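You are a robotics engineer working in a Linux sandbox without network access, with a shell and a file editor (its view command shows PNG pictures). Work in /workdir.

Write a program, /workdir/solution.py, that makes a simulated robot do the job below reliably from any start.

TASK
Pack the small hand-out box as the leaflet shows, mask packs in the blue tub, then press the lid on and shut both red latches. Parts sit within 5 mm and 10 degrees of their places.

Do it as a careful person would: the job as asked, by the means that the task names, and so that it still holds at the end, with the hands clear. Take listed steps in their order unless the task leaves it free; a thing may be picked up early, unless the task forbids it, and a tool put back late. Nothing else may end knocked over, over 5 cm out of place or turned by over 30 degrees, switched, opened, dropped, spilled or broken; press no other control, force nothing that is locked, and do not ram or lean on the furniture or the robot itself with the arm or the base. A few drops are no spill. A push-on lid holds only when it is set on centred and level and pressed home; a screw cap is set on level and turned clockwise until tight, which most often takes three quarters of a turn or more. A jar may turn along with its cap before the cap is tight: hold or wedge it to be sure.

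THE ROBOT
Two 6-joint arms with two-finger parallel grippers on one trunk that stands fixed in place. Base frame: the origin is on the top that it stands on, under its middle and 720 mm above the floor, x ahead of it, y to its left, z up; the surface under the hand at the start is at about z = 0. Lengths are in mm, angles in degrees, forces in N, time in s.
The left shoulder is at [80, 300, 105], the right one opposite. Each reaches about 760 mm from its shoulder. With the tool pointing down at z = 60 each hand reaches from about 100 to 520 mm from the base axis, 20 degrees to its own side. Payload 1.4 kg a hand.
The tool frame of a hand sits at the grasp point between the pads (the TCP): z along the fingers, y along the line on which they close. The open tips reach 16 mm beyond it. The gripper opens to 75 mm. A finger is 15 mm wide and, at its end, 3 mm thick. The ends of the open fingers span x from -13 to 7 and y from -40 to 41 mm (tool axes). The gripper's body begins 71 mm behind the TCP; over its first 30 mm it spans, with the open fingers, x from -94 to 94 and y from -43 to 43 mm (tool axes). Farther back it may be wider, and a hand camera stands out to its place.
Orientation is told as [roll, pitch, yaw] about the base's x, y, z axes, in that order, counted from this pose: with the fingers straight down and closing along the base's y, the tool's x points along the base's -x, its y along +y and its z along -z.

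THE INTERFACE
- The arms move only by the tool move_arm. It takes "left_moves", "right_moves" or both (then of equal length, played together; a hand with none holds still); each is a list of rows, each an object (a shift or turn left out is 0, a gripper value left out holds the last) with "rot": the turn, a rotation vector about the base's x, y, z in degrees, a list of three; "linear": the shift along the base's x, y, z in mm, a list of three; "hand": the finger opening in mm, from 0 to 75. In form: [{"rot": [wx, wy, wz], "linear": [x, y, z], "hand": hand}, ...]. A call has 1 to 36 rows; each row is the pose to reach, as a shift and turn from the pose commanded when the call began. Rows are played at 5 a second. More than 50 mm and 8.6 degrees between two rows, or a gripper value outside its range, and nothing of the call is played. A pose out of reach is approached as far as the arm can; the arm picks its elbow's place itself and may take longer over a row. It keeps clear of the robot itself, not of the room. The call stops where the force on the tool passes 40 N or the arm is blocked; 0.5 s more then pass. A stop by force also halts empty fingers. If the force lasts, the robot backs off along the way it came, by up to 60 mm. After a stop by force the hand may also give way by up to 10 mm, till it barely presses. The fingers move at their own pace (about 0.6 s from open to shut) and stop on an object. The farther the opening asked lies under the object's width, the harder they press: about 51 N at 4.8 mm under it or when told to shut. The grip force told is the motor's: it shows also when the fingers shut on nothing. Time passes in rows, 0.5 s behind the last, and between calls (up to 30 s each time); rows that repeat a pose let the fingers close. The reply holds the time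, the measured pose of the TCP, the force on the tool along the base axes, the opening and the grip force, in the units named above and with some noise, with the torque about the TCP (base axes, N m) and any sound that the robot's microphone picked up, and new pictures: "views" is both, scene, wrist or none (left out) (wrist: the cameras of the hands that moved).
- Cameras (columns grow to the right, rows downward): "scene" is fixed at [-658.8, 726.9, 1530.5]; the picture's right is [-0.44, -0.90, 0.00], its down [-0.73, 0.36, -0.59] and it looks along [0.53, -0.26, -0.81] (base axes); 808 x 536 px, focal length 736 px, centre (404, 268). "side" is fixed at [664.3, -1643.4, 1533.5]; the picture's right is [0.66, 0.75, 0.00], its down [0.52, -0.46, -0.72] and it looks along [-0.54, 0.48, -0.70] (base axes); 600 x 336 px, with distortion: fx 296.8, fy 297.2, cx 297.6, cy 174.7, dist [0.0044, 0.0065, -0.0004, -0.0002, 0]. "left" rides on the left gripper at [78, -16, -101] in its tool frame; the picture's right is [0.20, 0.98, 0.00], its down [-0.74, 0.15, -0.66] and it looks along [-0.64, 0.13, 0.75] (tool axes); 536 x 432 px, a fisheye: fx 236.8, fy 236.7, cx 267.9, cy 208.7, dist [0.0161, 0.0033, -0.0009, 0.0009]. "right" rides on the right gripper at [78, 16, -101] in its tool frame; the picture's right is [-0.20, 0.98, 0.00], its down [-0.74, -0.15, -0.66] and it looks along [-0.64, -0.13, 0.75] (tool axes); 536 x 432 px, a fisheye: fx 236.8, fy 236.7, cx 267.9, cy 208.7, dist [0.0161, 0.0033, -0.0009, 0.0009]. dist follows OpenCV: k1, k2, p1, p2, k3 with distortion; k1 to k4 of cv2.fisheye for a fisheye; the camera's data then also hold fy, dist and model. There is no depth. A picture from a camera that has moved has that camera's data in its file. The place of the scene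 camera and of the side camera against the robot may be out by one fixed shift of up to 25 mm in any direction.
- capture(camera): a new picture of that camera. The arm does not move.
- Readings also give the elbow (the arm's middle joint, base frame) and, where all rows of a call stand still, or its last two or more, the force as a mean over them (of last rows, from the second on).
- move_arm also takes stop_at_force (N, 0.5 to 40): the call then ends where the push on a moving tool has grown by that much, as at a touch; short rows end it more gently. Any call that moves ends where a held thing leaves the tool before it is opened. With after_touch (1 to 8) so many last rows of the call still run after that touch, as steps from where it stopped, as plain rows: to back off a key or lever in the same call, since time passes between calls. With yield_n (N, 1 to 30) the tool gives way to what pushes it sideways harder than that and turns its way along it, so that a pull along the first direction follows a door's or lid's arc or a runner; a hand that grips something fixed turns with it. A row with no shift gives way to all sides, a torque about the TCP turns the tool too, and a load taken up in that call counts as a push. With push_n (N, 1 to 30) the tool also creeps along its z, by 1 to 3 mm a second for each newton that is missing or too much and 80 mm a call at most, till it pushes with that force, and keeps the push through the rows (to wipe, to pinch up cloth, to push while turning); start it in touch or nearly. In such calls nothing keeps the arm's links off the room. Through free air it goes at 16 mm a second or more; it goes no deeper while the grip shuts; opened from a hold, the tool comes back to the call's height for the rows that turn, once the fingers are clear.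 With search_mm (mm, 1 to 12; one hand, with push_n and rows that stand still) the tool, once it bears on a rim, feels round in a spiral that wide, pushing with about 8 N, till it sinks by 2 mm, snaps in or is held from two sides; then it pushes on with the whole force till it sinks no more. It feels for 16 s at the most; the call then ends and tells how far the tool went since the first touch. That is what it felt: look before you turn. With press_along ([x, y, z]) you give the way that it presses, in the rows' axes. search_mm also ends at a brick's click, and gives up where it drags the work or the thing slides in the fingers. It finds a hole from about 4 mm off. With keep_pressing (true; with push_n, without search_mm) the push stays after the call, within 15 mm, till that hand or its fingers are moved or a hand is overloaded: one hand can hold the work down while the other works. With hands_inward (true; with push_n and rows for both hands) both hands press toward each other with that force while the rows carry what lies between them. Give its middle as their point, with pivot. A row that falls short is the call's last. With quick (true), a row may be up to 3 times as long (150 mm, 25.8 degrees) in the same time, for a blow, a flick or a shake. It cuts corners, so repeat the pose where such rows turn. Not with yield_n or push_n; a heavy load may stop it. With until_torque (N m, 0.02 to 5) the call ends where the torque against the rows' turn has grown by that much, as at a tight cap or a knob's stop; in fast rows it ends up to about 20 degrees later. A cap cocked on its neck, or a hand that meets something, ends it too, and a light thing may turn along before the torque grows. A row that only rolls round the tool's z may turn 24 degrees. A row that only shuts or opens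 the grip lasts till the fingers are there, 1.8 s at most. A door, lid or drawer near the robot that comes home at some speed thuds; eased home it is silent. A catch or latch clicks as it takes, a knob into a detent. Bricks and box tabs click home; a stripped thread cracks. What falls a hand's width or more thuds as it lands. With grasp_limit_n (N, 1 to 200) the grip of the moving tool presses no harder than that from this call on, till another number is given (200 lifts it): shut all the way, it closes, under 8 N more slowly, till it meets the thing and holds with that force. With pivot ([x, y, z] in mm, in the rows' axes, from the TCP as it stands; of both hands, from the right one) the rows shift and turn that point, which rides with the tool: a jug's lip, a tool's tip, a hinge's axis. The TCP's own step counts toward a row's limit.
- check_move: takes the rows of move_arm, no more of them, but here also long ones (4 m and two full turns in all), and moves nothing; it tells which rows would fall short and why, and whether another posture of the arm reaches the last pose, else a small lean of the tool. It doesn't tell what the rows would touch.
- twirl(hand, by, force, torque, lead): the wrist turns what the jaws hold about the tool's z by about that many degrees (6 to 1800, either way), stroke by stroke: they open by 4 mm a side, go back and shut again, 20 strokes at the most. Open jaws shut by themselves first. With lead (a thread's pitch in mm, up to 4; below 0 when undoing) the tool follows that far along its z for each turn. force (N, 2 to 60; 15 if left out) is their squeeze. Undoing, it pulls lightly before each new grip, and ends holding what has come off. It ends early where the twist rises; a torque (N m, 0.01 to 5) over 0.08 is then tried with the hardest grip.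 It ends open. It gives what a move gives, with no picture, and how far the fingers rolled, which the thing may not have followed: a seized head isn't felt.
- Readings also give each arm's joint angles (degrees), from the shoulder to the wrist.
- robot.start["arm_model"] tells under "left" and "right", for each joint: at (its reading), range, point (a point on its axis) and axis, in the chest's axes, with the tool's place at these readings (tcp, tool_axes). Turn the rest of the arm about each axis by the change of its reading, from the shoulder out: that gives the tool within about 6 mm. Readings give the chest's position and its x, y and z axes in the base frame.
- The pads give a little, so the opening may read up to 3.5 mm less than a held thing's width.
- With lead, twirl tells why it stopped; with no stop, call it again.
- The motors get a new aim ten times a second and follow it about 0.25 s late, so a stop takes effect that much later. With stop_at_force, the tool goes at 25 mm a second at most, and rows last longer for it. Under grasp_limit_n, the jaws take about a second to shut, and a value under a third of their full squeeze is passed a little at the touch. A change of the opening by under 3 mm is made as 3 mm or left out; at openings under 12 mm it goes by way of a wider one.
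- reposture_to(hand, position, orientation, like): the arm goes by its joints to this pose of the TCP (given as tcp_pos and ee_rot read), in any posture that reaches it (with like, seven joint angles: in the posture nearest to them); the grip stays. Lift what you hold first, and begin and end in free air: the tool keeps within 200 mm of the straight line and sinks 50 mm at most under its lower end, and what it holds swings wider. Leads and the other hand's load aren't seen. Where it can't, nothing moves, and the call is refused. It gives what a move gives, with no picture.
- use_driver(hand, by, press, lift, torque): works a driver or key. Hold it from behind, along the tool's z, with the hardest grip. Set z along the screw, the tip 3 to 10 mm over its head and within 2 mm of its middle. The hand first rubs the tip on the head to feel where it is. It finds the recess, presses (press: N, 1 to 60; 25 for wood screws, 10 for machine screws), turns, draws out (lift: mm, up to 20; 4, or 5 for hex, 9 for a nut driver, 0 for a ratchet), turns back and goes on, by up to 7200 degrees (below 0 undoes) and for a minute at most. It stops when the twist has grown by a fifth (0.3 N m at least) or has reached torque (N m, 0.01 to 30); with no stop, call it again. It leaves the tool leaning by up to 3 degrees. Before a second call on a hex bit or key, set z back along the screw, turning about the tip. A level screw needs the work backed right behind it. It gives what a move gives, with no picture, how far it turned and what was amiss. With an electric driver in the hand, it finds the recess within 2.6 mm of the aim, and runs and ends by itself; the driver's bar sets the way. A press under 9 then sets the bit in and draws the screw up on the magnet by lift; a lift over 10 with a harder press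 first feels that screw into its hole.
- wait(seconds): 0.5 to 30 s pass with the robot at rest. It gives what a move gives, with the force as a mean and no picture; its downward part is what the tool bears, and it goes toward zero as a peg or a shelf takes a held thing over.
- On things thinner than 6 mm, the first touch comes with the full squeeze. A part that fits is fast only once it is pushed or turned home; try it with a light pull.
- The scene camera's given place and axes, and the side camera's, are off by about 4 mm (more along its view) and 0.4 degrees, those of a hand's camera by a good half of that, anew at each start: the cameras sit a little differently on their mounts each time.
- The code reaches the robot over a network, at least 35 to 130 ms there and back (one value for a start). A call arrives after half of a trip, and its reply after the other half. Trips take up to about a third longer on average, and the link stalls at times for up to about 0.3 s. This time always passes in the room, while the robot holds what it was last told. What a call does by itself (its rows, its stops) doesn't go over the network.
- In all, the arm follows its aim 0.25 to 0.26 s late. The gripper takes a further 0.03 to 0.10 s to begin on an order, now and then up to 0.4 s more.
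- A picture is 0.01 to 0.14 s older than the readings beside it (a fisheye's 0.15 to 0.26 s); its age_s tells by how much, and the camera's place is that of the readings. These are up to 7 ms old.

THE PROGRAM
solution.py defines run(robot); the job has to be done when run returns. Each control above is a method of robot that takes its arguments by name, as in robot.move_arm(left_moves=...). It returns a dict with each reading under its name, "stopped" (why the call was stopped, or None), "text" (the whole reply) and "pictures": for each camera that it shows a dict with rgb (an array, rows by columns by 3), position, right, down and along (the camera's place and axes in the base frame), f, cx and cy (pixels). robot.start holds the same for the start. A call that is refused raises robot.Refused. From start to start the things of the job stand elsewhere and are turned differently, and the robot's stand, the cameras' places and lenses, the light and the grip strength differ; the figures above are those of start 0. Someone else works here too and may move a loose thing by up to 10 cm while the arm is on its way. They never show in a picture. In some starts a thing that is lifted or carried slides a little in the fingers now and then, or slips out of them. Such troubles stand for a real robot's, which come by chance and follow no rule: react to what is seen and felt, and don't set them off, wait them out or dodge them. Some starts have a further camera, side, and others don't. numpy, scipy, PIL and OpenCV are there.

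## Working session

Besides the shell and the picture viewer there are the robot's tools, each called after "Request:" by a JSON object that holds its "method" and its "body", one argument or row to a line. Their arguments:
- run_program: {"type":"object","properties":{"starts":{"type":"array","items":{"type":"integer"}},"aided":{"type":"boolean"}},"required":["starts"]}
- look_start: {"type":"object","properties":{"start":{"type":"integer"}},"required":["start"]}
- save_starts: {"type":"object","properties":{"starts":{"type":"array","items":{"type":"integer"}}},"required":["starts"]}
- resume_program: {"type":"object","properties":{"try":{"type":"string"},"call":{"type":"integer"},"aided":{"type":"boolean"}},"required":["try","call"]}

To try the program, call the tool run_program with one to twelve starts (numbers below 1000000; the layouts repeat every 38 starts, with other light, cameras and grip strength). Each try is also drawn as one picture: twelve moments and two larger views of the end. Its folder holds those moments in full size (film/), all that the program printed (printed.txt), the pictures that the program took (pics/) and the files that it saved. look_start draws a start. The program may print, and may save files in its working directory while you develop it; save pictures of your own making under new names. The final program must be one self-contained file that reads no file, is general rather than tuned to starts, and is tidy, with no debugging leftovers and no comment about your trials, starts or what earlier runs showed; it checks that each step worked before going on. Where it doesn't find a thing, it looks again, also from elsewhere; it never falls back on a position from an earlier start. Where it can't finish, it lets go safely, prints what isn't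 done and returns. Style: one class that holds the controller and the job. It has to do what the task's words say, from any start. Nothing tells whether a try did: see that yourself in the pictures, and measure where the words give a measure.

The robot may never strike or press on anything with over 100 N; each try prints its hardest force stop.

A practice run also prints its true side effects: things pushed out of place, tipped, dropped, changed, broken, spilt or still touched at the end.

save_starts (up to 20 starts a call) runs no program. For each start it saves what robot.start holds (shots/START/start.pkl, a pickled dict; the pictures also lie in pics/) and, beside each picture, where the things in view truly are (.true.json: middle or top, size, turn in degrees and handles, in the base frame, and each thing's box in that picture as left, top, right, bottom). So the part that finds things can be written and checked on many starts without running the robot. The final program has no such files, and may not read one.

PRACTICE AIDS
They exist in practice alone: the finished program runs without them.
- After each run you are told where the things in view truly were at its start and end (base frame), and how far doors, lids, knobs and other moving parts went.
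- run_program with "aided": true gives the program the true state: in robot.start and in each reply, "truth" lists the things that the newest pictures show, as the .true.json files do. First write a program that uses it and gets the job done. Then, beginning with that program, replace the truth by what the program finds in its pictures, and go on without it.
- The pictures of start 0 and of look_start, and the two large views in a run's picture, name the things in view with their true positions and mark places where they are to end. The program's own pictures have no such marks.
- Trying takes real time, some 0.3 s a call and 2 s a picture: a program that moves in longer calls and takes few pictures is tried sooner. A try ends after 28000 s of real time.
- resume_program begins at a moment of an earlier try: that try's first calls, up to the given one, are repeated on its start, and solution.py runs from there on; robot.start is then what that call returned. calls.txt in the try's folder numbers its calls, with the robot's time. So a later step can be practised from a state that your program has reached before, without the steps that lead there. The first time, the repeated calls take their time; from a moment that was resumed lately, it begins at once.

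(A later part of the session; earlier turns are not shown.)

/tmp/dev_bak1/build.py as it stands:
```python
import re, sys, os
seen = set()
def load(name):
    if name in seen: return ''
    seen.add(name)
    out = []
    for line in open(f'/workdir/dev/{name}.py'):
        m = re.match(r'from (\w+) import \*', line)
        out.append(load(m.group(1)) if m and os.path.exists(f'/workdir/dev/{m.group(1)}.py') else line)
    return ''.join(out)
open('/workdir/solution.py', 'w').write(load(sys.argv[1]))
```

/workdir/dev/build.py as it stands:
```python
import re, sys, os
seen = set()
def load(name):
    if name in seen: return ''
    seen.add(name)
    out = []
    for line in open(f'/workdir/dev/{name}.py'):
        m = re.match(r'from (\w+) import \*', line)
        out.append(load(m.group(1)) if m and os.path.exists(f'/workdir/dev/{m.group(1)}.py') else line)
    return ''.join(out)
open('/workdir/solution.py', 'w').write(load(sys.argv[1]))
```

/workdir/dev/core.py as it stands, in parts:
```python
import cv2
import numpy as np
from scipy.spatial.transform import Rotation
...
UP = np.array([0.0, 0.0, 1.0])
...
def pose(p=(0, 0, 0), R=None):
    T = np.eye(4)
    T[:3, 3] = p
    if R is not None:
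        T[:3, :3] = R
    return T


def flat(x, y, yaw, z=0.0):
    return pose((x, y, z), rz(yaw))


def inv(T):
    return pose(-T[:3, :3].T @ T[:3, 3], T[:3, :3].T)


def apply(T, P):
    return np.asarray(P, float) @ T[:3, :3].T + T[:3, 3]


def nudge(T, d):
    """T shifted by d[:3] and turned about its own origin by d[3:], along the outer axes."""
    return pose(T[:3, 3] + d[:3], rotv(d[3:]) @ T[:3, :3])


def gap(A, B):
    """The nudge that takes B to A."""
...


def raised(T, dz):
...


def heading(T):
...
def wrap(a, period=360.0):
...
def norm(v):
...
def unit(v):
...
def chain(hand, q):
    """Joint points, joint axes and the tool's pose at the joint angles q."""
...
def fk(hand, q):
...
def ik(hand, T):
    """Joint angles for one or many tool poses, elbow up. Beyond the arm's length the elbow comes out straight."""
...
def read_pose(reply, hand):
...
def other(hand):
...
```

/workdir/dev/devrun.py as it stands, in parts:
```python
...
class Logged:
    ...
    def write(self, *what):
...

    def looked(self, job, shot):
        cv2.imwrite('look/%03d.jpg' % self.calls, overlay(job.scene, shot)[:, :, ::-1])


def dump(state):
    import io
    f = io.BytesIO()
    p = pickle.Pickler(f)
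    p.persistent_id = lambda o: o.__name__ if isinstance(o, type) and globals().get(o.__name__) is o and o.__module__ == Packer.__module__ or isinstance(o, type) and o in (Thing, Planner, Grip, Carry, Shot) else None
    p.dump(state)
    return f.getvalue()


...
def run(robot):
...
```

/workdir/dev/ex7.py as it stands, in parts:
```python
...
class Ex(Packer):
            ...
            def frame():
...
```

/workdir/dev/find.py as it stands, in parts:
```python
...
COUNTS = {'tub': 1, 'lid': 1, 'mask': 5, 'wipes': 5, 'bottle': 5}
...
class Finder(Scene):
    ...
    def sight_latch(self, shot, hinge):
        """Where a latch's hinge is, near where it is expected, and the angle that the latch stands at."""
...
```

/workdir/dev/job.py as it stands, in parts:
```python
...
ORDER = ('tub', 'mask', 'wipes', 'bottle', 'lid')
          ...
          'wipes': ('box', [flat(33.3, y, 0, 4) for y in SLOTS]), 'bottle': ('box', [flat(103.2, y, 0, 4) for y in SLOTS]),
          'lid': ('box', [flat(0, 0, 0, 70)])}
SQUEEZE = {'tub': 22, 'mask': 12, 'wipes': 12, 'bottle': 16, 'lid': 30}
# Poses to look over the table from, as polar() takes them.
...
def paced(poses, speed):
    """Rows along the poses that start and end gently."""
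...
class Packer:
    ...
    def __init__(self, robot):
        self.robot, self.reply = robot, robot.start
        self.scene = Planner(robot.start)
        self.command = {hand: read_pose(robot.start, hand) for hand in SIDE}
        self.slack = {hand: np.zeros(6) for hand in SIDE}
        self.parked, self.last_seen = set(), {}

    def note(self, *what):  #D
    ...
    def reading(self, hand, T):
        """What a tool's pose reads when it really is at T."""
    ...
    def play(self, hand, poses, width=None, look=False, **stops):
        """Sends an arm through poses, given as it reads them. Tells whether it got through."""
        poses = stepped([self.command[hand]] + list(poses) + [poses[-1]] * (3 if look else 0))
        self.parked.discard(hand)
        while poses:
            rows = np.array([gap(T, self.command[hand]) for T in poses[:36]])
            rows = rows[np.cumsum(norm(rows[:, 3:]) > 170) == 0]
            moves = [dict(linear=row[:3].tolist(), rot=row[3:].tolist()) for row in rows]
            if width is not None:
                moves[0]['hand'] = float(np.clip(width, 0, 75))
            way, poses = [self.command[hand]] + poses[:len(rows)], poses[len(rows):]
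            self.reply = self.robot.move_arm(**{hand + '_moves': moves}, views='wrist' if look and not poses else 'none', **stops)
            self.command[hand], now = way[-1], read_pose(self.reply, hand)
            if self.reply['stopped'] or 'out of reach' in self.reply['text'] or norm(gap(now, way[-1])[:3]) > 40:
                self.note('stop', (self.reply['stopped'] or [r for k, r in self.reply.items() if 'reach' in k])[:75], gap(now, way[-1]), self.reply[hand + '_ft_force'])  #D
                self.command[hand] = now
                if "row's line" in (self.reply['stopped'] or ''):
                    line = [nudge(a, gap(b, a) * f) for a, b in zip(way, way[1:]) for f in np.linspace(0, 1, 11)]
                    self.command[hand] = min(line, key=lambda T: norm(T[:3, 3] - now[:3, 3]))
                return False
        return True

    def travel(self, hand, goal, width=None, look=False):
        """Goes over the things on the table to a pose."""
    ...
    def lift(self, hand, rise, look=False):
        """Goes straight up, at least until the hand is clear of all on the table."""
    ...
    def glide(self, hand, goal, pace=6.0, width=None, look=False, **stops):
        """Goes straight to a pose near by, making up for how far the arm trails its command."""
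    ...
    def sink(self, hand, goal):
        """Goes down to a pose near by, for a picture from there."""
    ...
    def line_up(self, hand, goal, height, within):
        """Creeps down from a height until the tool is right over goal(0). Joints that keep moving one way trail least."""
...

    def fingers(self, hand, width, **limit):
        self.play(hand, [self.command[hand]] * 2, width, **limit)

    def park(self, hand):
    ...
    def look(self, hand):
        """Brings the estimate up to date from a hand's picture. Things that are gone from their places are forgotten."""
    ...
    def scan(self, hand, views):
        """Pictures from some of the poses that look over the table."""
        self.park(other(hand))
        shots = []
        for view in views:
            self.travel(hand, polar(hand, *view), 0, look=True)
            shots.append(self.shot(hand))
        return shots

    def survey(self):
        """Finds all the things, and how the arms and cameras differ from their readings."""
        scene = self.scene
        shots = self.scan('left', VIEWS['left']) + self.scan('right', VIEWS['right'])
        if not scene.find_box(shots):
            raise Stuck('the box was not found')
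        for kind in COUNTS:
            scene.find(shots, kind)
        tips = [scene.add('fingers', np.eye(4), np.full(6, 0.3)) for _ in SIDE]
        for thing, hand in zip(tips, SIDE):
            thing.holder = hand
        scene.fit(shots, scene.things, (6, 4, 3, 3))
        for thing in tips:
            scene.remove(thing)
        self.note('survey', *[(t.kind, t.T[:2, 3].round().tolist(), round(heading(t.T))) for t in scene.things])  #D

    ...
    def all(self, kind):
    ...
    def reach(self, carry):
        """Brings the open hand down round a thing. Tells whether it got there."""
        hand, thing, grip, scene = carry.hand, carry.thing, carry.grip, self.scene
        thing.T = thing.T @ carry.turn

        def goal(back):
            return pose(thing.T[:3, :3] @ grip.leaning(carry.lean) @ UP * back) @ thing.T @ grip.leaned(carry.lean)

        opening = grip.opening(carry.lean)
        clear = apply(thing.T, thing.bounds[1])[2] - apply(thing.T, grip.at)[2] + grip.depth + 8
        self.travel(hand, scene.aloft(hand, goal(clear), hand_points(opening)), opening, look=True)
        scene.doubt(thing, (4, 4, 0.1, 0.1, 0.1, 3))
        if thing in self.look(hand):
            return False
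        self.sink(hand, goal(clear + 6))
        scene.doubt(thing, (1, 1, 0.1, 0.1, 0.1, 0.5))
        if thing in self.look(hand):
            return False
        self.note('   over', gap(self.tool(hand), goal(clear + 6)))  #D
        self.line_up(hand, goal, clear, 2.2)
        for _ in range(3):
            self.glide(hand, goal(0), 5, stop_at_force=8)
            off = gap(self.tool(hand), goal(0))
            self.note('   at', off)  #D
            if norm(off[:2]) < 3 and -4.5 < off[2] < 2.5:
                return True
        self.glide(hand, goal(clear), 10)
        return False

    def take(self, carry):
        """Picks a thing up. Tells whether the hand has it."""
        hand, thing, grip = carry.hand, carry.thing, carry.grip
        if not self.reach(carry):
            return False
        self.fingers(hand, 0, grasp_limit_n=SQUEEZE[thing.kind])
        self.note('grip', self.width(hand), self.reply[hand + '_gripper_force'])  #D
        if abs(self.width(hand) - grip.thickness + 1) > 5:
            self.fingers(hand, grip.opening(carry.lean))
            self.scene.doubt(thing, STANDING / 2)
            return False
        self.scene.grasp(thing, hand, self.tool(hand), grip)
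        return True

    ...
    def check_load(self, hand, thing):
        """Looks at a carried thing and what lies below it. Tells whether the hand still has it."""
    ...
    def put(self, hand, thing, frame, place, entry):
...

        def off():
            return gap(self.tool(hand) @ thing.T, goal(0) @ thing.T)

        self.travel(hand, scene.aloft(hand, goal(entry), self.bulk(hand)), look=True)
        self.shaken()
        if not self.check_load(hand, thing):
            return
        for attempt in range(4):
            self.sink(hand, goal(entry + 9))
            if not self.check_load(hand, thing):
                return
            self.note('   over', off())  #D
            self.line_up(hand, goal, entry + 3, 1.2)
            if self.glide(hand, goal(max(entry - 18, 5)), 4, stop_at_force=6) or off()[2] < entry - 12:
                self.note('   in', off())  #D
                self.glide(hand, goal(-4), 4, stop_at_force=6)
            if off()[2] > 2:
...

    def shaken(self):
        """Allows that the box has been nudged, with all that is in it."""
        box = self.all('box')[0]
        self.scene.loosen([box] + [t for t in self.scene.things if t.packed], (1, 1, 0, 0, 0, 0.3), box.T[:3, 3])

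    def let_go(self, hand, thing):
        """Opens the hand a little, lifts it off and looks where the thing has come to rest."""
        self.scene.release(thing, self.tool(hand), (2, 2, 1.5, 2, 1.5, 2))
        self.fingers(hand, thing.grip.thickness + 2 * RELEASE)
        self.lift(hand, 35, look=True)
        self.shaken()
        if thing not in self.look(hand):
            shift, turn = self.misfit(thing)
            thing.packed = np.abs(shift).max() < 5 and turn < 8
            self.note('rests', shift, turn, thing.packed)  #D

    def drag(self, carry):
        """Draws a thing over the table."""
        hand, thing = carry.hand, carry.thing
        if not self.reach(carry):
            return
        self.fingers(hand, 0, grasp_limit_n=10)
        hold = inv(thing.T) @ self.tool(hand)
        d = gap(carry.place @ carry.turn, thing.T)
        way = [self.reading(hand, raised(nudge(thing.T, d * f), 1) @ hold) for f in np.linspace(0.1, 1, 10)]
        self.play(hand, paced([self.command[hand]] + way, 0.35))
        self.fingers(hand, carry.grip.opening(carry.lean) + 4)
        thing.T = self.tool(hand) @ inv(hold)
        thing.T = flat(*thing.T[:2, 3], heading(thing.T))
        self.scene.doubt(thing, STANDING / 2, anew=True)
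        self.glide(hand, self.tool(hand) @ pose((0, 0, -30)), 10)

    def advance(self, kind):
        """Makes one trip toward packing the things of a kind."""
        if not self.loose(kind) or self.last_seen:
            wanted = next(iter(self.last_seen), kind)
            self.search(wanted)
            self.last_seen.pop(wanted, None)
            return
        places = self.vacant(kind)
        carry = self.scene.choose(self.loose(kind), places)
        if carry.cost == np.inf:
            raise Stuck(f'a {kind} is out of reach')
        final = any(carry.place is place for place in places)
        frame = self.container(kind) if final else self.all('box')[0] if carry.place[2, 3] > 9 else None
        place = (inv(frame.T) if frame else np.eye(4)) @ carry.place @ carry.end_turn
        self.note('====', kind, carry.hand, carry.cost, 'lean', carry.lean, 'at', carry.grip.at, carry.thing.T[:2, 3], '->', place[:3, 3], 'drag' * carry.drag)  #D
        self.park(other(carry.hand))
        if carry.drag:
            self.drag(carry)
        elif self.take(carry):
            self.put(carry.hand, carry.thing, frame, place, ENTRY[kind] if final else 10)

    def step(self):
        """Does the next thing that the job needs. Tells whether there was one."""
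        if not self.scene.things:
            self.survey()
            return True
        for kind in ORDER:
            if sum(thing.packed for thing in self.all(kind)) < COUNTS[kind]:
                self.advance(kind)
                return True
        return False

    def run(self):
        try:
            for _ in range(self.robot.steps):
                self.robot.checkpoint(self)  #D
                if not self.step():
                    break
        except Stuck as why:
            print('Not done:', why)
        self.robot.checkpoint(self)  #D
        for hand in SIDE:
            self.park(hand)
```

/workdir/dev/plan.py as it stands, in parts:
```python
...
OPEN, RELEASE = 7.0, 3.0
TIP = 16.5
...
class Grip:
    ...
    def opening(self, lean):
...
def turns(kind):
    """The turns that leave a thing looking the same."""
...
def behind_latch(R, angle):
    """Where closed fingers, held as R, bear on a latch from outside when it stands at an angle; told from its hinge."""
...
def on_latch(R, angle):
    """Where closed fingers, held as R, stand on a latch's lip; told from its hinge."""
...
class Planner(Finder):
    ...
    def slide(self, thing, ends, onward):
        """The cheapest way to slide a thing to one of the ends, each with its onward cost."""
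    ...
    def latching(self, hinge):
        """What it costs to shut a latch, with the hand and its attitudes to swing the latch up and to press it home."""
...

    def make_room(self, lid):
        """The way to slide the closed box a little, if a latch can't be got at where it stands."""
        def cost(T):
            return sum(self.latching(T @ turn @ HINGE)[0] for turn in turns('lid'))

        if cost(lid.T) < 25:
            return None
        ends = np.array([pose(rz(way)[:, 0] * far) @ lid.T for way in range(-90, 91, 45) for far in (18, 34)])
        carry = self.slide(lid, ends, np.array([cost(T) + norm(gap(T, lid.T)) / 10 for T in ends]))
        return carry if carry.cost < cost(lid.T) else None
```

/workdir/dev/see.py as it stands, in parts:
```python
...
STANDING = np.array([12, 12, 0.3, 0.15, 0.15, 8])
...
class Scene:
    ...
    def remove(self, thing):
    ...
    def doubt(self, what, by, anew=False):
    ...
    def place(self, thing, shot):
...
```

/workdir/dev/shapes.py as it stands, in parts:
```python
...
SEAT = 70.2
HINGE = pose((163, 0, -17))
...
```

```bash
cd /workdir/dev; cat > ed.py <<'E'
def sub(f,a,b,n=1):
    s=open(f).read(); assert s.count(a)>=1,(f,a); assert n!=1 or s.count(a)==1,(f,a,s.count(a)); open(f,'w').write(s.replace(a,b))
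def between(f,a,b,new):
    s=open(f).read(); i=s.index(a); j=s.index(b,i) if b else len(s); open(f,'w').write(s[:i]+new+s[j:])
E
python3 - <<'E'
from ed import *
between('plan.py','    def make_room',None,'''    def make_room(self, lid, home):
        """The way to slide the closed box to a pose near its home, if a latch can't be got at where it stands."""
        def cost(T):
            return sum(self.latching(T @ turn @ HINGE)[0] for turn in turns('lid'))

        if cost(lid.T) < 16:
            return None
        ends = np.array([nudge(home, (x, y, 0, 0, 0, a)) @ flat(0, 0, 0, SEAT) for x in (0, 20) for y in (-20, 0, 20) for a in (-14, 0, 14)])
        ends = np.array([min(T @ turns('lid'), key=lambda T: norm(gap(T, lid.T))) for T in ends])
        carry = self.slide(lid, ends, np.array([cost(T) + norm(gap(T, lid.T)) / 40 for T in ends]))
        return carry if carry.cost < cost(lid.T) else None
''')
sub('job.py',"'lid': ('box', [flat(0, 0, 0, 70)])}","'lid': ('box', [flat(0, 0, 0, SEAT)])}")
sub('job.py',"SQUEEZE = {'tub': 22, 'mask': 12, 'wipes': 12, 'bottle': 16, 'lid': 30}","""SQUEEZE = {'tub': 25, 'mask': 20, 'wipes': 20, 'bottle': 20, 'lid': 50}
# Where a thing that has caught on an edge is aimed in the next tries.
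DODGES = [(0, 0), (0, 0), (2.5, 0), (-2.5, 0), (0, 2.5), (0, -2.5)]
# The joints' stiffness in N m per radian.
STIFFNESS = np.array([200, 300, 300, 10, 12, 7])""")
sub('job.py',"self.parked, self.last_seen = set(), {}","self.parked, self.heard, self.last_seen = set(), set(), {}\n        self.home, self.unlatched = None, list(turns('lid'))")
sub('job.py',"""            self.command[hand], now = way[-1], read_pose(self.reply, hand)
""","""            self.heard.update(re.findall(r'\\w+', ' '.join(re.findall('heard:.*', self.reply['text']))))
            self.command[hand], now = way[-1], read_pose(self.reply, hand)
""")
sub('core.py',"import cv2\n","import re\n\nimport cv2\n")
sub('job.py',"    def fingers(self",'''    def force(self, hand):
        return np.array(self.reply.get(hand + '_mean force', self.reply[hand + '_ft_force']))

    def press(self, hand, slant, rest, sound):
        """Presses down ever harder, and sideways by the share slant, until a sound is heard. rest is the force read in free air.
        The command leads by as much as the joints give, so that the fingertips stay where they are."""
        start = self.command[hand]
        q = ik(hand, start)
        points, axes, tool = chain(hand, q)
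        levers = np.cross(axes, apply(tool, (0, 0, TIP)) - points) / 1000
        felt = deeper = 0
        for force in (7, 11, 15, 19, 23, 27, 30, 32):
            if sound in self.heard or norm(self.force(hand)) > 33:
                break
            push = slant * np.clip(felt + 2, 0, force) - UP * force
            d = gap(raised(fk(hand, q + np.degrees(levers @ push / STIFFNESS)), -deeper), self.command[hand])
            if not self.play(hand, [nudge(self.command[hand], d * share) for share in (0.3, 0.7, 1, 1, 1)]):
                return
            felt = (self.force(hand) - rest)[2]
            self.note('   press', force, deeper, self.force(hand) - rest, gap(read_pose(self.reply, hand), start))  #D
            deeper += np.clip((force - felt) / 4, -2, 2)
        self.play(hand, paced([self.command[hand], start], 0.3))

    def fingers(self''')
between('job.py',"        for attempt in range(4):\n            self.sink(hand, goal(entry + 9))","    def shaken",'''        self.heard.clear()
        for shift in DODGES:
            dodge = np.r_[shift, 0]
            self.sink(hand, goal(entry + 9))
            if not self.check_load(hand, thing):
                return
            self.note('   over', off())  #D
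            self.line_up(hand, goal, entry + 3, 1.2)
            rest = self.force(hand)
            if entry > 20 and self.glide(hand, goal(entry - 18), 4, stop_at_force=6) or off()[2] < entry - 12 or entry <= 20:
                self.note('   in', off())  #D
                self.glide(hand, goal(-4), 4, stop_at_force=6)
            if off()[2] > 2:
                self.note('   short', off())  #D
                self.glide(hand, goal(-4), 3, stop_at_force=7)
            self.note('   down', off())  #D
            if thing.kind == 'lid' and frame and off()[2] < 5.5:
                self.press(hand, np.zeros(3), rest, 'snap')
            if 'snap' in self.heard or off()[2] < (1.5 if thing.kind == 'lid' and frame else 3.5):
                break
            self.play(hand, [self.command[hand]], look=True)  #D
            self.shaken()
        self.let_go(hand, thing)

''')
sub('job.py',"""        scene = self.scene

        def goal(rise):
            return raised(frame.T @ place if frame else place, rise) @ inv(thing.T)
""","""        scene, dodge = self.scene, np.zeros(3)

        def goal(rise):
            return raised(frame.T @ pose(dodge) @ place if frame else place, rise) @ inv(thing.T)
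""")
sub('job.py',"self.fingers(hand, thing.grip.thickness + 2 * RELEASE)","self.fingers(hand, thing.grip.thickness + 2 * (10 if thing.kind == 'lid' else RELEASE))")
sub('job.py',"            thing.packed = np.abs(shift).max() < 5 and turn < 8\n","            thing.packed = 'snap' in self.heard if thing.kind == 'lid' else np.abs(shift).max() < 5 and turn < 8\n")
between('job.py',"    def drag(self","    def advance",'''    def drag(self, carry, squeeze):
        """Slides a thing over the table."""
        hand, thing = carry.hand, carry.thing
        self.park(other(hand))
        if not self.reach(carry):
            return
        self.fingers(hand, 0, grasp_limit_n=squeeze)
        hold = inv(thing.T) @ self.tool(hand)
        d = gap(carry.place @ carry.turn, thing.T)
        way = [self.reading(hand, raised(nudge(thing.T, d * f), 1) @ hold) for f in np.linspace(0.1, 1, 10)]
        self.play(hand, paced([self.command[hand]] + way, 0.35))
        self.glide(hand, carry.place @ carry.turn @ hold)
        T = self.tool(hand) @ inv(hold)
        self.note('dragged', gap(T, carry.place @ carry.turn))  #D
        self.play(hand, paced([self.command[hand], raised(read_pose(self.reply, hand), 2)], 0.3))
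        self.fingers(hand, carry.grip.opening(carry.lean) + 4)
        thing.T = flat(*T[:2, 3], heading(T), thing.T[2, 3])
        self.scene.doubt(thing, STANDING / 2, anew=True)
        self.glide(hand, self.tool(hand) @ pose((0, 0, -30)), 10, look=True)
        self.look(hand)

''')
sub('job.py',"""        self.park(other(carry.hand))
        if carry.drag:
            self.drag(carry)
        elif self.take(carry):""","""        if carry.drag:
            self.drag(carry, 10)
        elif self.take(carry):""")
sub('job.py',"""        hand, thing, grip = carry.hand, carry.thing, carry.grip
        if not self.reach(carry):""","""        hand, thing, grip = carry.hand, carry.thing, carry.grip
        if not self.reach(carry):""")
sub('job.py',"""        self.park(other(hand))
        if not self.reach(carry):
            return
""","""        if not self.reach(carry):
            return
""")
sub('job.py',"""        thing.T = thing.T @ carry.turn

""","""        thing.T = thing.T @ carry.turn
        self.park(other(hand))

""")
sub('job.py',"        self.note('survey'","        self.home = self.all('box')[0].T\n        self.note('survey'")
between('job.py',"    def step(self):","    def run(self)",'''    # ------------------------------------------------------------ the latches

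    def sight(self, hand, lid, turn):
        """Looks at a latch. Returns its hinge and its angle."""
        shot = self.shot(hand)
        self.scene.doubt(lid, (2, 2, 0.3, 0.1, 0.1, 0.6))
        self.look(hand)
        hinge, angle = self.scene.sight_latch(shot, lid.T @ turn @ HINGE)
        self.note('latch', angle, hinge[:3, :3].T @ gap(hinge, lid.T @ turn @ HINGE)[:3], shot.tried)  #D
        return hinge, angle

    def swing(self, hand, hinge, R, angle):
        """Lifts a latch from an angle up to its catch with the side of the closed fingers."""
        arc = [hinge @ behind_latch(R, a) for a in np.arange(angle - 6, 93, 5)]
        outward = np.r_[hinge[:3, 0], 0, 0, 0]
        self.glide(hand, raised(nudge(arc[0], 8 * outward), 45), 12)
        self.glide(hand, nudge(arc[0], 8 * outward), 8, stop_at_force=10)
        self.glide(hand, nudge(arc[0], 2 * outward))
        trail = gap(self.command[hand], read_pose(self.reply, hand))
        self.play(hand, [nudge(self.reading(hand, T), trail) for T in arc])
        self.glide(hand, arc[-1])
        self.note('   swung', hinge[:3, :3].T @ gap(self.tool(hand), arc[-1])[:3], self.force(hand))  #D
        self.glide(hand, nudge(arc[-1], 12 * outward))

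    def fasten(self, lid, turn):
        """Shuts one latch: swings it up, then presses on its lip. Tells whether it is home."""
        _, hand, swinging, pressing = self.scene.latching(lid.T @ turn @ HINGE)
        self.note('==== latch', hand, (lid.T @ turn @ HINGE)[:2, 3])  #D
        self.park(other(hand))
        self.heard.clear()
        self.travel(hand, raised(lid.T @ turn @ HINGE @ pose((8, 0, 0)) @ behind_latch(swinging, -12), 70), 0, look=True)
        hinge, angle = self.sight(hand, lid, turn)
        if angle < 72:
            self.swing(hand, hinge, swinging, angle)
        self.travel(hand, raised(hinge @ on_latch(pressing, 82), 20), look=True)
        hinge, angle = self.sight(hand, lid, turn)
        if 'click' not in self.heard and angle > 66:
            def goal(rise):
                return raised(hinge @ on_latch(pressing, min(angle, 84)), rise)

            self.line_up(hand, goal, 12, 1.5)
            rest = self.force(hand)
            self.glide(hand, goal(-5), 3, stop_at_force=6)
            self.note('   touch', hinge[:3, :3].T @ gap(self.tool(hand), goal(0))[:3])  #D
            self.press(hand, -0.42 * hinge[:3, 0], rest, 'click')
            self.lift(hand, 20, look=True)
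            angle = self.sight(hand, lid, turn)[1]
        return angle > (80 if 'click' in self.heard else 89)

    def close(self):
        """Makes one move toward shutting the latches. From now on the lid stands for the whole box."""
        lid = self.all('lid')[0]
        for thing in [thing for thing in self.scene.things if thing is not lid]:
            self.scene.remove(thing)
        carry = self.scene.make_room(lid, self.home) if len(self.unlatched) == 2 else None
        if carry:
            self.note('==== room', carry.hand, gap(carry.place, lid.T))  #D
            self.drag(carry, SQUEEZE['lid'])
            lid.T = lid.T @ inv(carry.turn)
        elif self.fasten(lid, self.unlatched[0]):
            self.unlatched.pop(0)
        else:
            self.unlatched.reverse()

    # ------------------------------------------------------------ the whole job

    def step(self):
        """Does the next thing that the job needs."""
        if not self.scene.things:
            self.survey()
        elif any(lid.packed for lid in self.all('lid')):
            self.close()
        else:
            self.advance(next(kind for kind in ORDER if sum(thing.packed for thing in self.all(kind)) < COUNTS[kind]))

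''')
sub('job.py',"""                if not self.step():
                    break
""","""                if not self.unlatched:
                    break
                self.step()
""")
sub('devrun.py',"""    def looked(self, job, shot):
""","""    def looked(self, job, shot):
        truth, sc = job.reply.get('truth') or [], job.scene
        box = [t for t in truth if 'box' in t['name']]
        held = job.held(shot.hand)
        if box and held and held.kind != 'lid' and job.all('box'):
            B = job.all('box')[0].T
            Bt = flat(*box[0]['centre'][:2], heading(B) + wrap(box[0]['yaw'] - heading(B), 180))
            T = inv(B) @ sc.place(held, shot)
            mid = apply(T, (0, 0, {'tub': 22, 'bottle': 33}.get(held.kind, 28)))
            t = min(truth, key=lambda t: norm(apply(inv(Bt), t['centre']) - mid))
            self.write('      ERR', held.kind, (mid - apply(inv(Bt), t['centre'])).round(1), round(wrap(heading(B @ T) - t['yaw'], 180), 1), 'tilt', round(np.degrees(np.arccos(min(1, T[2, 2])))), t['tilt'], 'box', gap(B, Bt)[[0, 1, 5]].round(1), 'eye', unit(apply(inv(B), shot.T[:3, 3]) - mid).round(1))
""")
E
echo '{"steps": 40}' > conf.json; python3 build.py devrun; cd ..; python3 -c "import solution"
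```

```text
(no output)
```

Request:
{"method": "run_program", "body": {
  "starts": [11,3],
  "aided": true
}}

```text
start 11: the program ran to its end; ended at 918 s after 338 calls; force stops 1, the hardest at 52 N; side effects: none; picture: runs/019_start11/film.png
truly, at the start (base frame, mm): hand-out box middle [288.0, 146.0, 38.0], turned -85.0 degrees; mask tub middle [529.0, 270.0, 22.0], turned 11.0 degrees; face mask pack middle [167.0, 421.0, 28.0], turned 9.0 degrees; pocket wipes pack middle [394.0, -347.0, 28.0], turned -31.0 degrees; pocket gel bottle middle [530.0, 27.0, 33.0], turned -65.0 degrees; face mask pack middle [338.0, 735.0, 28.0], turned -160.0 degrees; pocket wipes pack middle [384.0, -107.0, 28.0], turned -20.0 degrees; pocket gel bottle middle [413.0, -187.0, 33.0], turned 84.0 degrees; face mask pack middle [240.0, 552.0, 28.0], turned 4.0 degrees; pocket wipes pack middle [148.0, -209.0, 28.0], turned -60.0 degrees; pocket gel bottle middle [478.0, 95.0, 33.0], turned -179.0 degrees; face mask pack middle [302.0, 601.0, 28.0], turned -7.0 degrees; pocket wipes pack middle [333.0, -209.0, 28.0], turned -178.0 degrees; pocket gel bottle middle [532.0, 86.0, 33.0], turned -97.0 degrees; face mask pack middle [312.0, 667.0, 28.0], turned 7.0 degrees; pocket wipes pack middle [504.0, -211.0, 28.0], turned 64.0 degrees
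truly, at the end (base frame, mm): hand-out box middle [288.0, 138.0, 38.0], turned -83.0 degrees; mask tub middle [276.0, 218.0, 26.0], turned 97.0 degrees; face mask pack middle [242.0, 212.0, 36.0], turned -83.0 degrees; pocket wipes pack middle [326.0, 110.0, 32.0], turned 97.0 degrees; pocket gel bottle middle [368.0, 43.0, 37.0], turned -126.0 degrees; face mask pack middle [210.0, 209.0, 36.0], turned 97.0 degrees; pocket wipes pack middle [359.0, 115.0, 32.0], turned 97.0 degrees; pocket gel bottle middle [234.0, 26.0, 37.0], turned 164.0 degrees; face mask pack middle [276.0, 217.0, 36.0], turned -83.0 degrees; pocket wipes pack middle [293.0, 104.0, 32.0], turned -82.0 degrees; pocket gel bottle middle [267.0, 33.0, 37.0], turned 132.0 degrees; face mask pack middle [310.0, 220.0, 36.0], turned -83.0 degrees; pocket wipes pack middle [258.0, 102.0, 32.0], turned -82.0 degrees; pocket gel bottle middle [334.0, 39.0, 37.0], turned -154.0 degrees; face mask pack middle [345.0, 226.0, 36.0], turned -84.0 degrees; pocket wipes pack middle [225.0, 97.0, 32.0], turned 97.0 degrees

start 3: the program ran to its end; ended at 636 s after 200 calls; force stops 24, the hardest at 47 N; side effects: none; picture: runs/019_start3/film.png
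truly, at the start (base frame, mm): hand-out box middle [275.0, 5.0, 38.0], turned -84.0 degrees; mask tub middle [528.0, 49.0, 22.0], turned 160.0 degrees; face mask pack middle [195.0, 203.0, 28.0], turned 176.0 degrees; pocket wipes pack middle [471.0, -215.0, 28.0], turned -152.0 degrees; pocket gel bottle middle [487.0, -327.0, 33.0], turned 21.0 degrees; face mask pack middle [330.0, 292.0, 28.0], turned 21.0 degrees; pocket wipes pack middle [170.0, -250.0, 28.0], turned -172.0 degrees; pocket gel bottle middle [449.0, -434.0, 33.0], turned -21.0 degrees; face mask pack middle [302.0, 345.0, 28.0], turned 2.0 degrees; pocket wipes pack middle [206.0, -513.0, 28.0], turned -45.0 degrees; pocket gel bottle middle [540.0, -348.0, 33.0], turned -177.0 degrees; face mask pack middle [351.0, 546.0, 28.0], turned -92.0 degrees; pocket wipes pack middle [287.0, -305.0, 28.0], turned 154.0 degrees; pocket gel bottle middle [321.0, -464.0, 33.0], turned -95.0 degrees; face mask pack middle [171.0, 371.0, 28.0], turned -9.0 degrees; pocket wipes pack middle [406.0, -567.0, 28.0], turned -27.0 degrees
truly, at the end (base frame, mm): hand-out box middle [183.0, -50.0, 38.0], turned -70.0 degrees; mask tub middle [313.0, 143.0, 22.0], turned -141.0 degrees; face mask pack middle [166.0, 208.0, 28.0], turned -177.0 degrees; pocket wipes pack middle [471.0, -215.0, 28.0], turned -152.0 degrees; pocket gel bottle middle [487.0, -327.0, 33.0], turned 21.0 degrees; face mask pack middle [330.0, 292.0, 28.0], turned 21.0 degrees; pocket wipes pack middle [169.0, -250.0, 28.0], turned -172.0 degrees; pocket gel bottle middle [449.0, -434.0, 33.0], turned -21.0 degrees; face mask pack middle [302.0, 345.0, 28.0], turned 2.0 degrees; pocket wipes pack middle [206.0, -513.0, 28.0],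 turned -45.0 degrees; pocket gel bottle middle [540.0, -348.0, 33.0], turned -177.0 degrees; face mask pack middle [351.0, 546.0, 28.0], turned -92.0 degrees; pocket wipes pack middle [287.0, -305.0, 28.0], turned 154.0 degrees; pocket gel bottle middle [321.0, -464.0, 33.0], turned -95.0 degrees; face mask pack middle [171.0, 371.0, 28.0], turned -9.0 degrees; pocket wipes pack middle [406.0, -567.0, 28.0], turned -27.0 degrees
Not done: a tub was not found
```

```bash
cd /workdir/runs; cut -c1-230 019_start3/notes.txt | head -70
```

```text
19 68 survey ('box', [275.0, 3.0], -84) ('tub', [528.0, 49.0], 161) ('lid', [588.0, 437.0], 167) ('mask', [347.0, 547.0], 88) ('mask', [168.0, 369.0], 171) ('mask', [299.0, 344.0], 3) ('mask', [327.0, 291.0], 21) ('mask', [193.0, 
19 68 ==== tub left 4.4 lean 0 at [54.  0. 37.] [528.   48.6] -> [-79.  -0.   4.] 
21 88 look [-0.4  0.1 -0.1 -0.1 -0.  -0. ] bo0.90/184 tu0.92/141 
22 90 look [-0.1 -0.  -0.2 -0.1  0.  -0. ] bo0.88/156 tu0.90/156 
22 90    over [ 9.3 -5.6  1.4 -1.4 -2.7  0.7]
23 93    line [-0.9 -0.1 -4.4  0.3  0.3  0.1]
24 96 stop stopped in row 9 (left hand): the force on the tool changed by as much as w [-0.9  1.7 -2.8  0.9  0.5  0.4] [0.6, 0.0, 0.3]
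24 96    at [-9.9  7.2  0.2  2.1  2.8 -0.3]
25 98 stop stopped in row 5 (left hand): the force on the tool changed by as much as w [-8.3  6.5 -7.9  2.7  2.6 -0. ] [7.0, -4.5, 0.9]
25 98    at [-7.4  4.7 -4.3  1.8  2.2 -0.4]
26 100    at [-2.7  2.5 -0.3  0.7  0.6 -0.3]
27 102 ==== tub left 4.5 lean 0 at [54.  0. 37.] [526.8  46.7] -> [-79.  -0.   4.] 
28 104 look [ 0.   0.2 -0.2 -0.1  0.1 -0. ] bo0.95/182 tu0.83/173 
29 107 look [-0.1  0.  -0.1 -0.   0.  -0. ] bo0.87/149 tu0.90/181 
29 107    over [ 7.8 -6.6 -2.5 -1.  -2.   0.1]
30 110    line [ 2.2 -0.1 -1.   0.  -0.4 -0. ]
31 111    line [-2.3  1.8 -2.   0.7  0.6 -0. ]
32 113    line [-0.6  0.4  2.   0.2  0.1 -0. ]
33 115 stop stopped in row 4 (left hand): the force on the tool changed by as much as w [ 5.3 -2.3 14.7  0.7 -0.7  0.6] [-6.0, 4.2, -1.7]
33 115    at [-2.4  1.9 19.8  0.7  0.8 -0. ]
34 116 stop stopped in row 5 (left hand): the force on the tool changed by as much as w [-0.9  0.7  7.1  2.   1.   0.4] [-3.9, 2.0, -0.9]
34 116    at [-6.3  3.2  7.8  1.4  1.8 -0.1]
35 118 stop stopped in row 5 (left hand): the force on the tool changed by as much as w [-6.   4.   2.7  3.1  2.5  0.4] [-6.5, 4.1, -0.5]
35 118    at [-5.9  3.9  3.5  1.3  1.8 -0. ]
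36 120 ==== tub left 4.5 lean 0 at [54.  0. 37.] [524.1  47.9] -> [-79.   0.   4.] 
37 122 look [ 0.   0.1 -0.1 -0.1  0.1 -0. ] bo0.95/174 tu0.86/173 
38 125 look [-0.2  0.1 -0.  -0.1 -0.  -0. ] bo0.88/148 tu0.85/182 
38 125    over [15.1 -9.9 -0.2 -1.1 -3.8 -0. ]
39 129    line [-1.6  2.5 -6.3  0.8  0.6  0.3]
40 131    line [ 0.1  0.   1.2 -0.  -0.1  0.2]
41 133 stop stopped in row 9 (left hand): the force on the tool changed by as much as w [-0.4  0.6  1.4  2.5  0.8  0.7] [1.9, -0.6, 0.0]
41 133    at [-14.7   8.9   8.5   2.7   3.7  -0.1]
42 135    at [-3.8  3.  -0.5  0.6  1.1 -0. ]
43 137    at [-0.4 -0.4 -0.5  0.   0.2 -0.1]
44 139 grip 2.6 25.9
45 141 stop ['row 4 (row 4: joint 4 at its end (1 is at the shoulder); short by 19.0 mm and 1.0 degrees)'] [ 223.8   21.6  -30.8    9.8  -14.3 -115.3] [-3.5, 2.8, -5.9]
45 141 look [-0.1  0.   0.1  0.   0.1  0. ] bo0.90/186 tu*0.78/178 
      ERR tub [-4.3 -2.3  2.3] 0.6 tilt 6 6 box [ 0.2 -3.  -0.2] eye [-0.7 -0.3  0.7]
45 141    in hand [ 1.5 -1.6 -1.1  1.5  0.3  0.2] 2.6 
47 151 stop [] [ 22.5  34.5  -4.3  -0.9 -11.5  -9.7] [18.0, 6.7, 4.3]
47 151 look [ 0.1  0.1 -0.1 -0.  -0.  -0. ] tu*0.11/119 li0.58/162 LOST
      ERR tub [-111.8   31.1   43.7] -36.0 tilt 33 0 box [ 81.7  27.4 -26.2] eye [ 0.4 -0.7  0.7]
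47 151    in hand [ 24.6   0.2 -10.6  -0.2  43.8   0.1] 16.6 SLID
47 151    over [15.8 36.3 59.2 -1.4 32.7 -9.8]
48 159    line [ 0.8 25.6 29.7  4.8 -5.1 -0.7]
49 TEXT ['stops so far: 1']
49 163 stop stopped in row 15 (left hand): the arm was blocked; the commanded pose is n [  9.4  65.5  45.5  16.  -10.6  -1.3] [4.0, 0.4, 0.7]
49 163    line [ 7.6 38.9 20.4 11.4 -5.2 -1.3]
50 TEXT ['stops so far: 1']
50 169    line [ 8.1 13.3  5.7  4.3 -3.4 -0.6]
51 TEXT ['stops so far: 1']
51 173    line [ 8.  11.5  7.   3.9 -3.3 -0.6]
52 TEXT ['stops so far: 1']
52 174 stop stopped in row 5 (left hand): the force on the tool changed by as much as w [ 29.5  43.1  32.8  14.2 -12.3  -1.2] [-0.5, 1.0, 5.9]
52 174    short [17.1 21.5 61.2  6.2 -5.2 -1. ]
53 TEXT ['stops so far: 1']
53 175 stop stopped in row 2 (left hand): the force on the tool changed by as much as w [ 39.8  59.6  75.1  19.7 -16.6  -1.3] [-0.1, 4.6, 0.7]
53 175    down [23.6 33.5 71.7  9.5 -7.6 -1.1]
54 TEXT ['stops so far: 1']
54 177 stop [] [ 26.4  40.7  18.1  13.6 -11.2  -0.7] [-0.2, 3.8, 1.5]
55 TEXT ['stops so far: 1']
55 179 look [-0.1  0.1 -0.  -0.  -0.  -0. ] tu*0.41/81 LOST
      ERR tub [-83.    6.3  52.3] -14.9 tilt 2 0 box [ 93.7  52.5 -15.2] eye [ 0.5 -0.9  0.2]
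55 179    in hand [ 0.7  0.9 -3.3 -1.   3.6  0.9] 2.6 
55 179    over [ 5.4  5.3 64.4  2.   1.2  0.3]
56 TEXT ['stops so far: 1']
56 183    line [ 2.6  3.9  6.7  1.6 -1.1 -0.3]
57 TEXT ['stops so far: 1']
57 186    line [ 5.4  2.2  5.3  0.4 -2.4 -0. ]
58 TEXT ['stops so far: 1']
```

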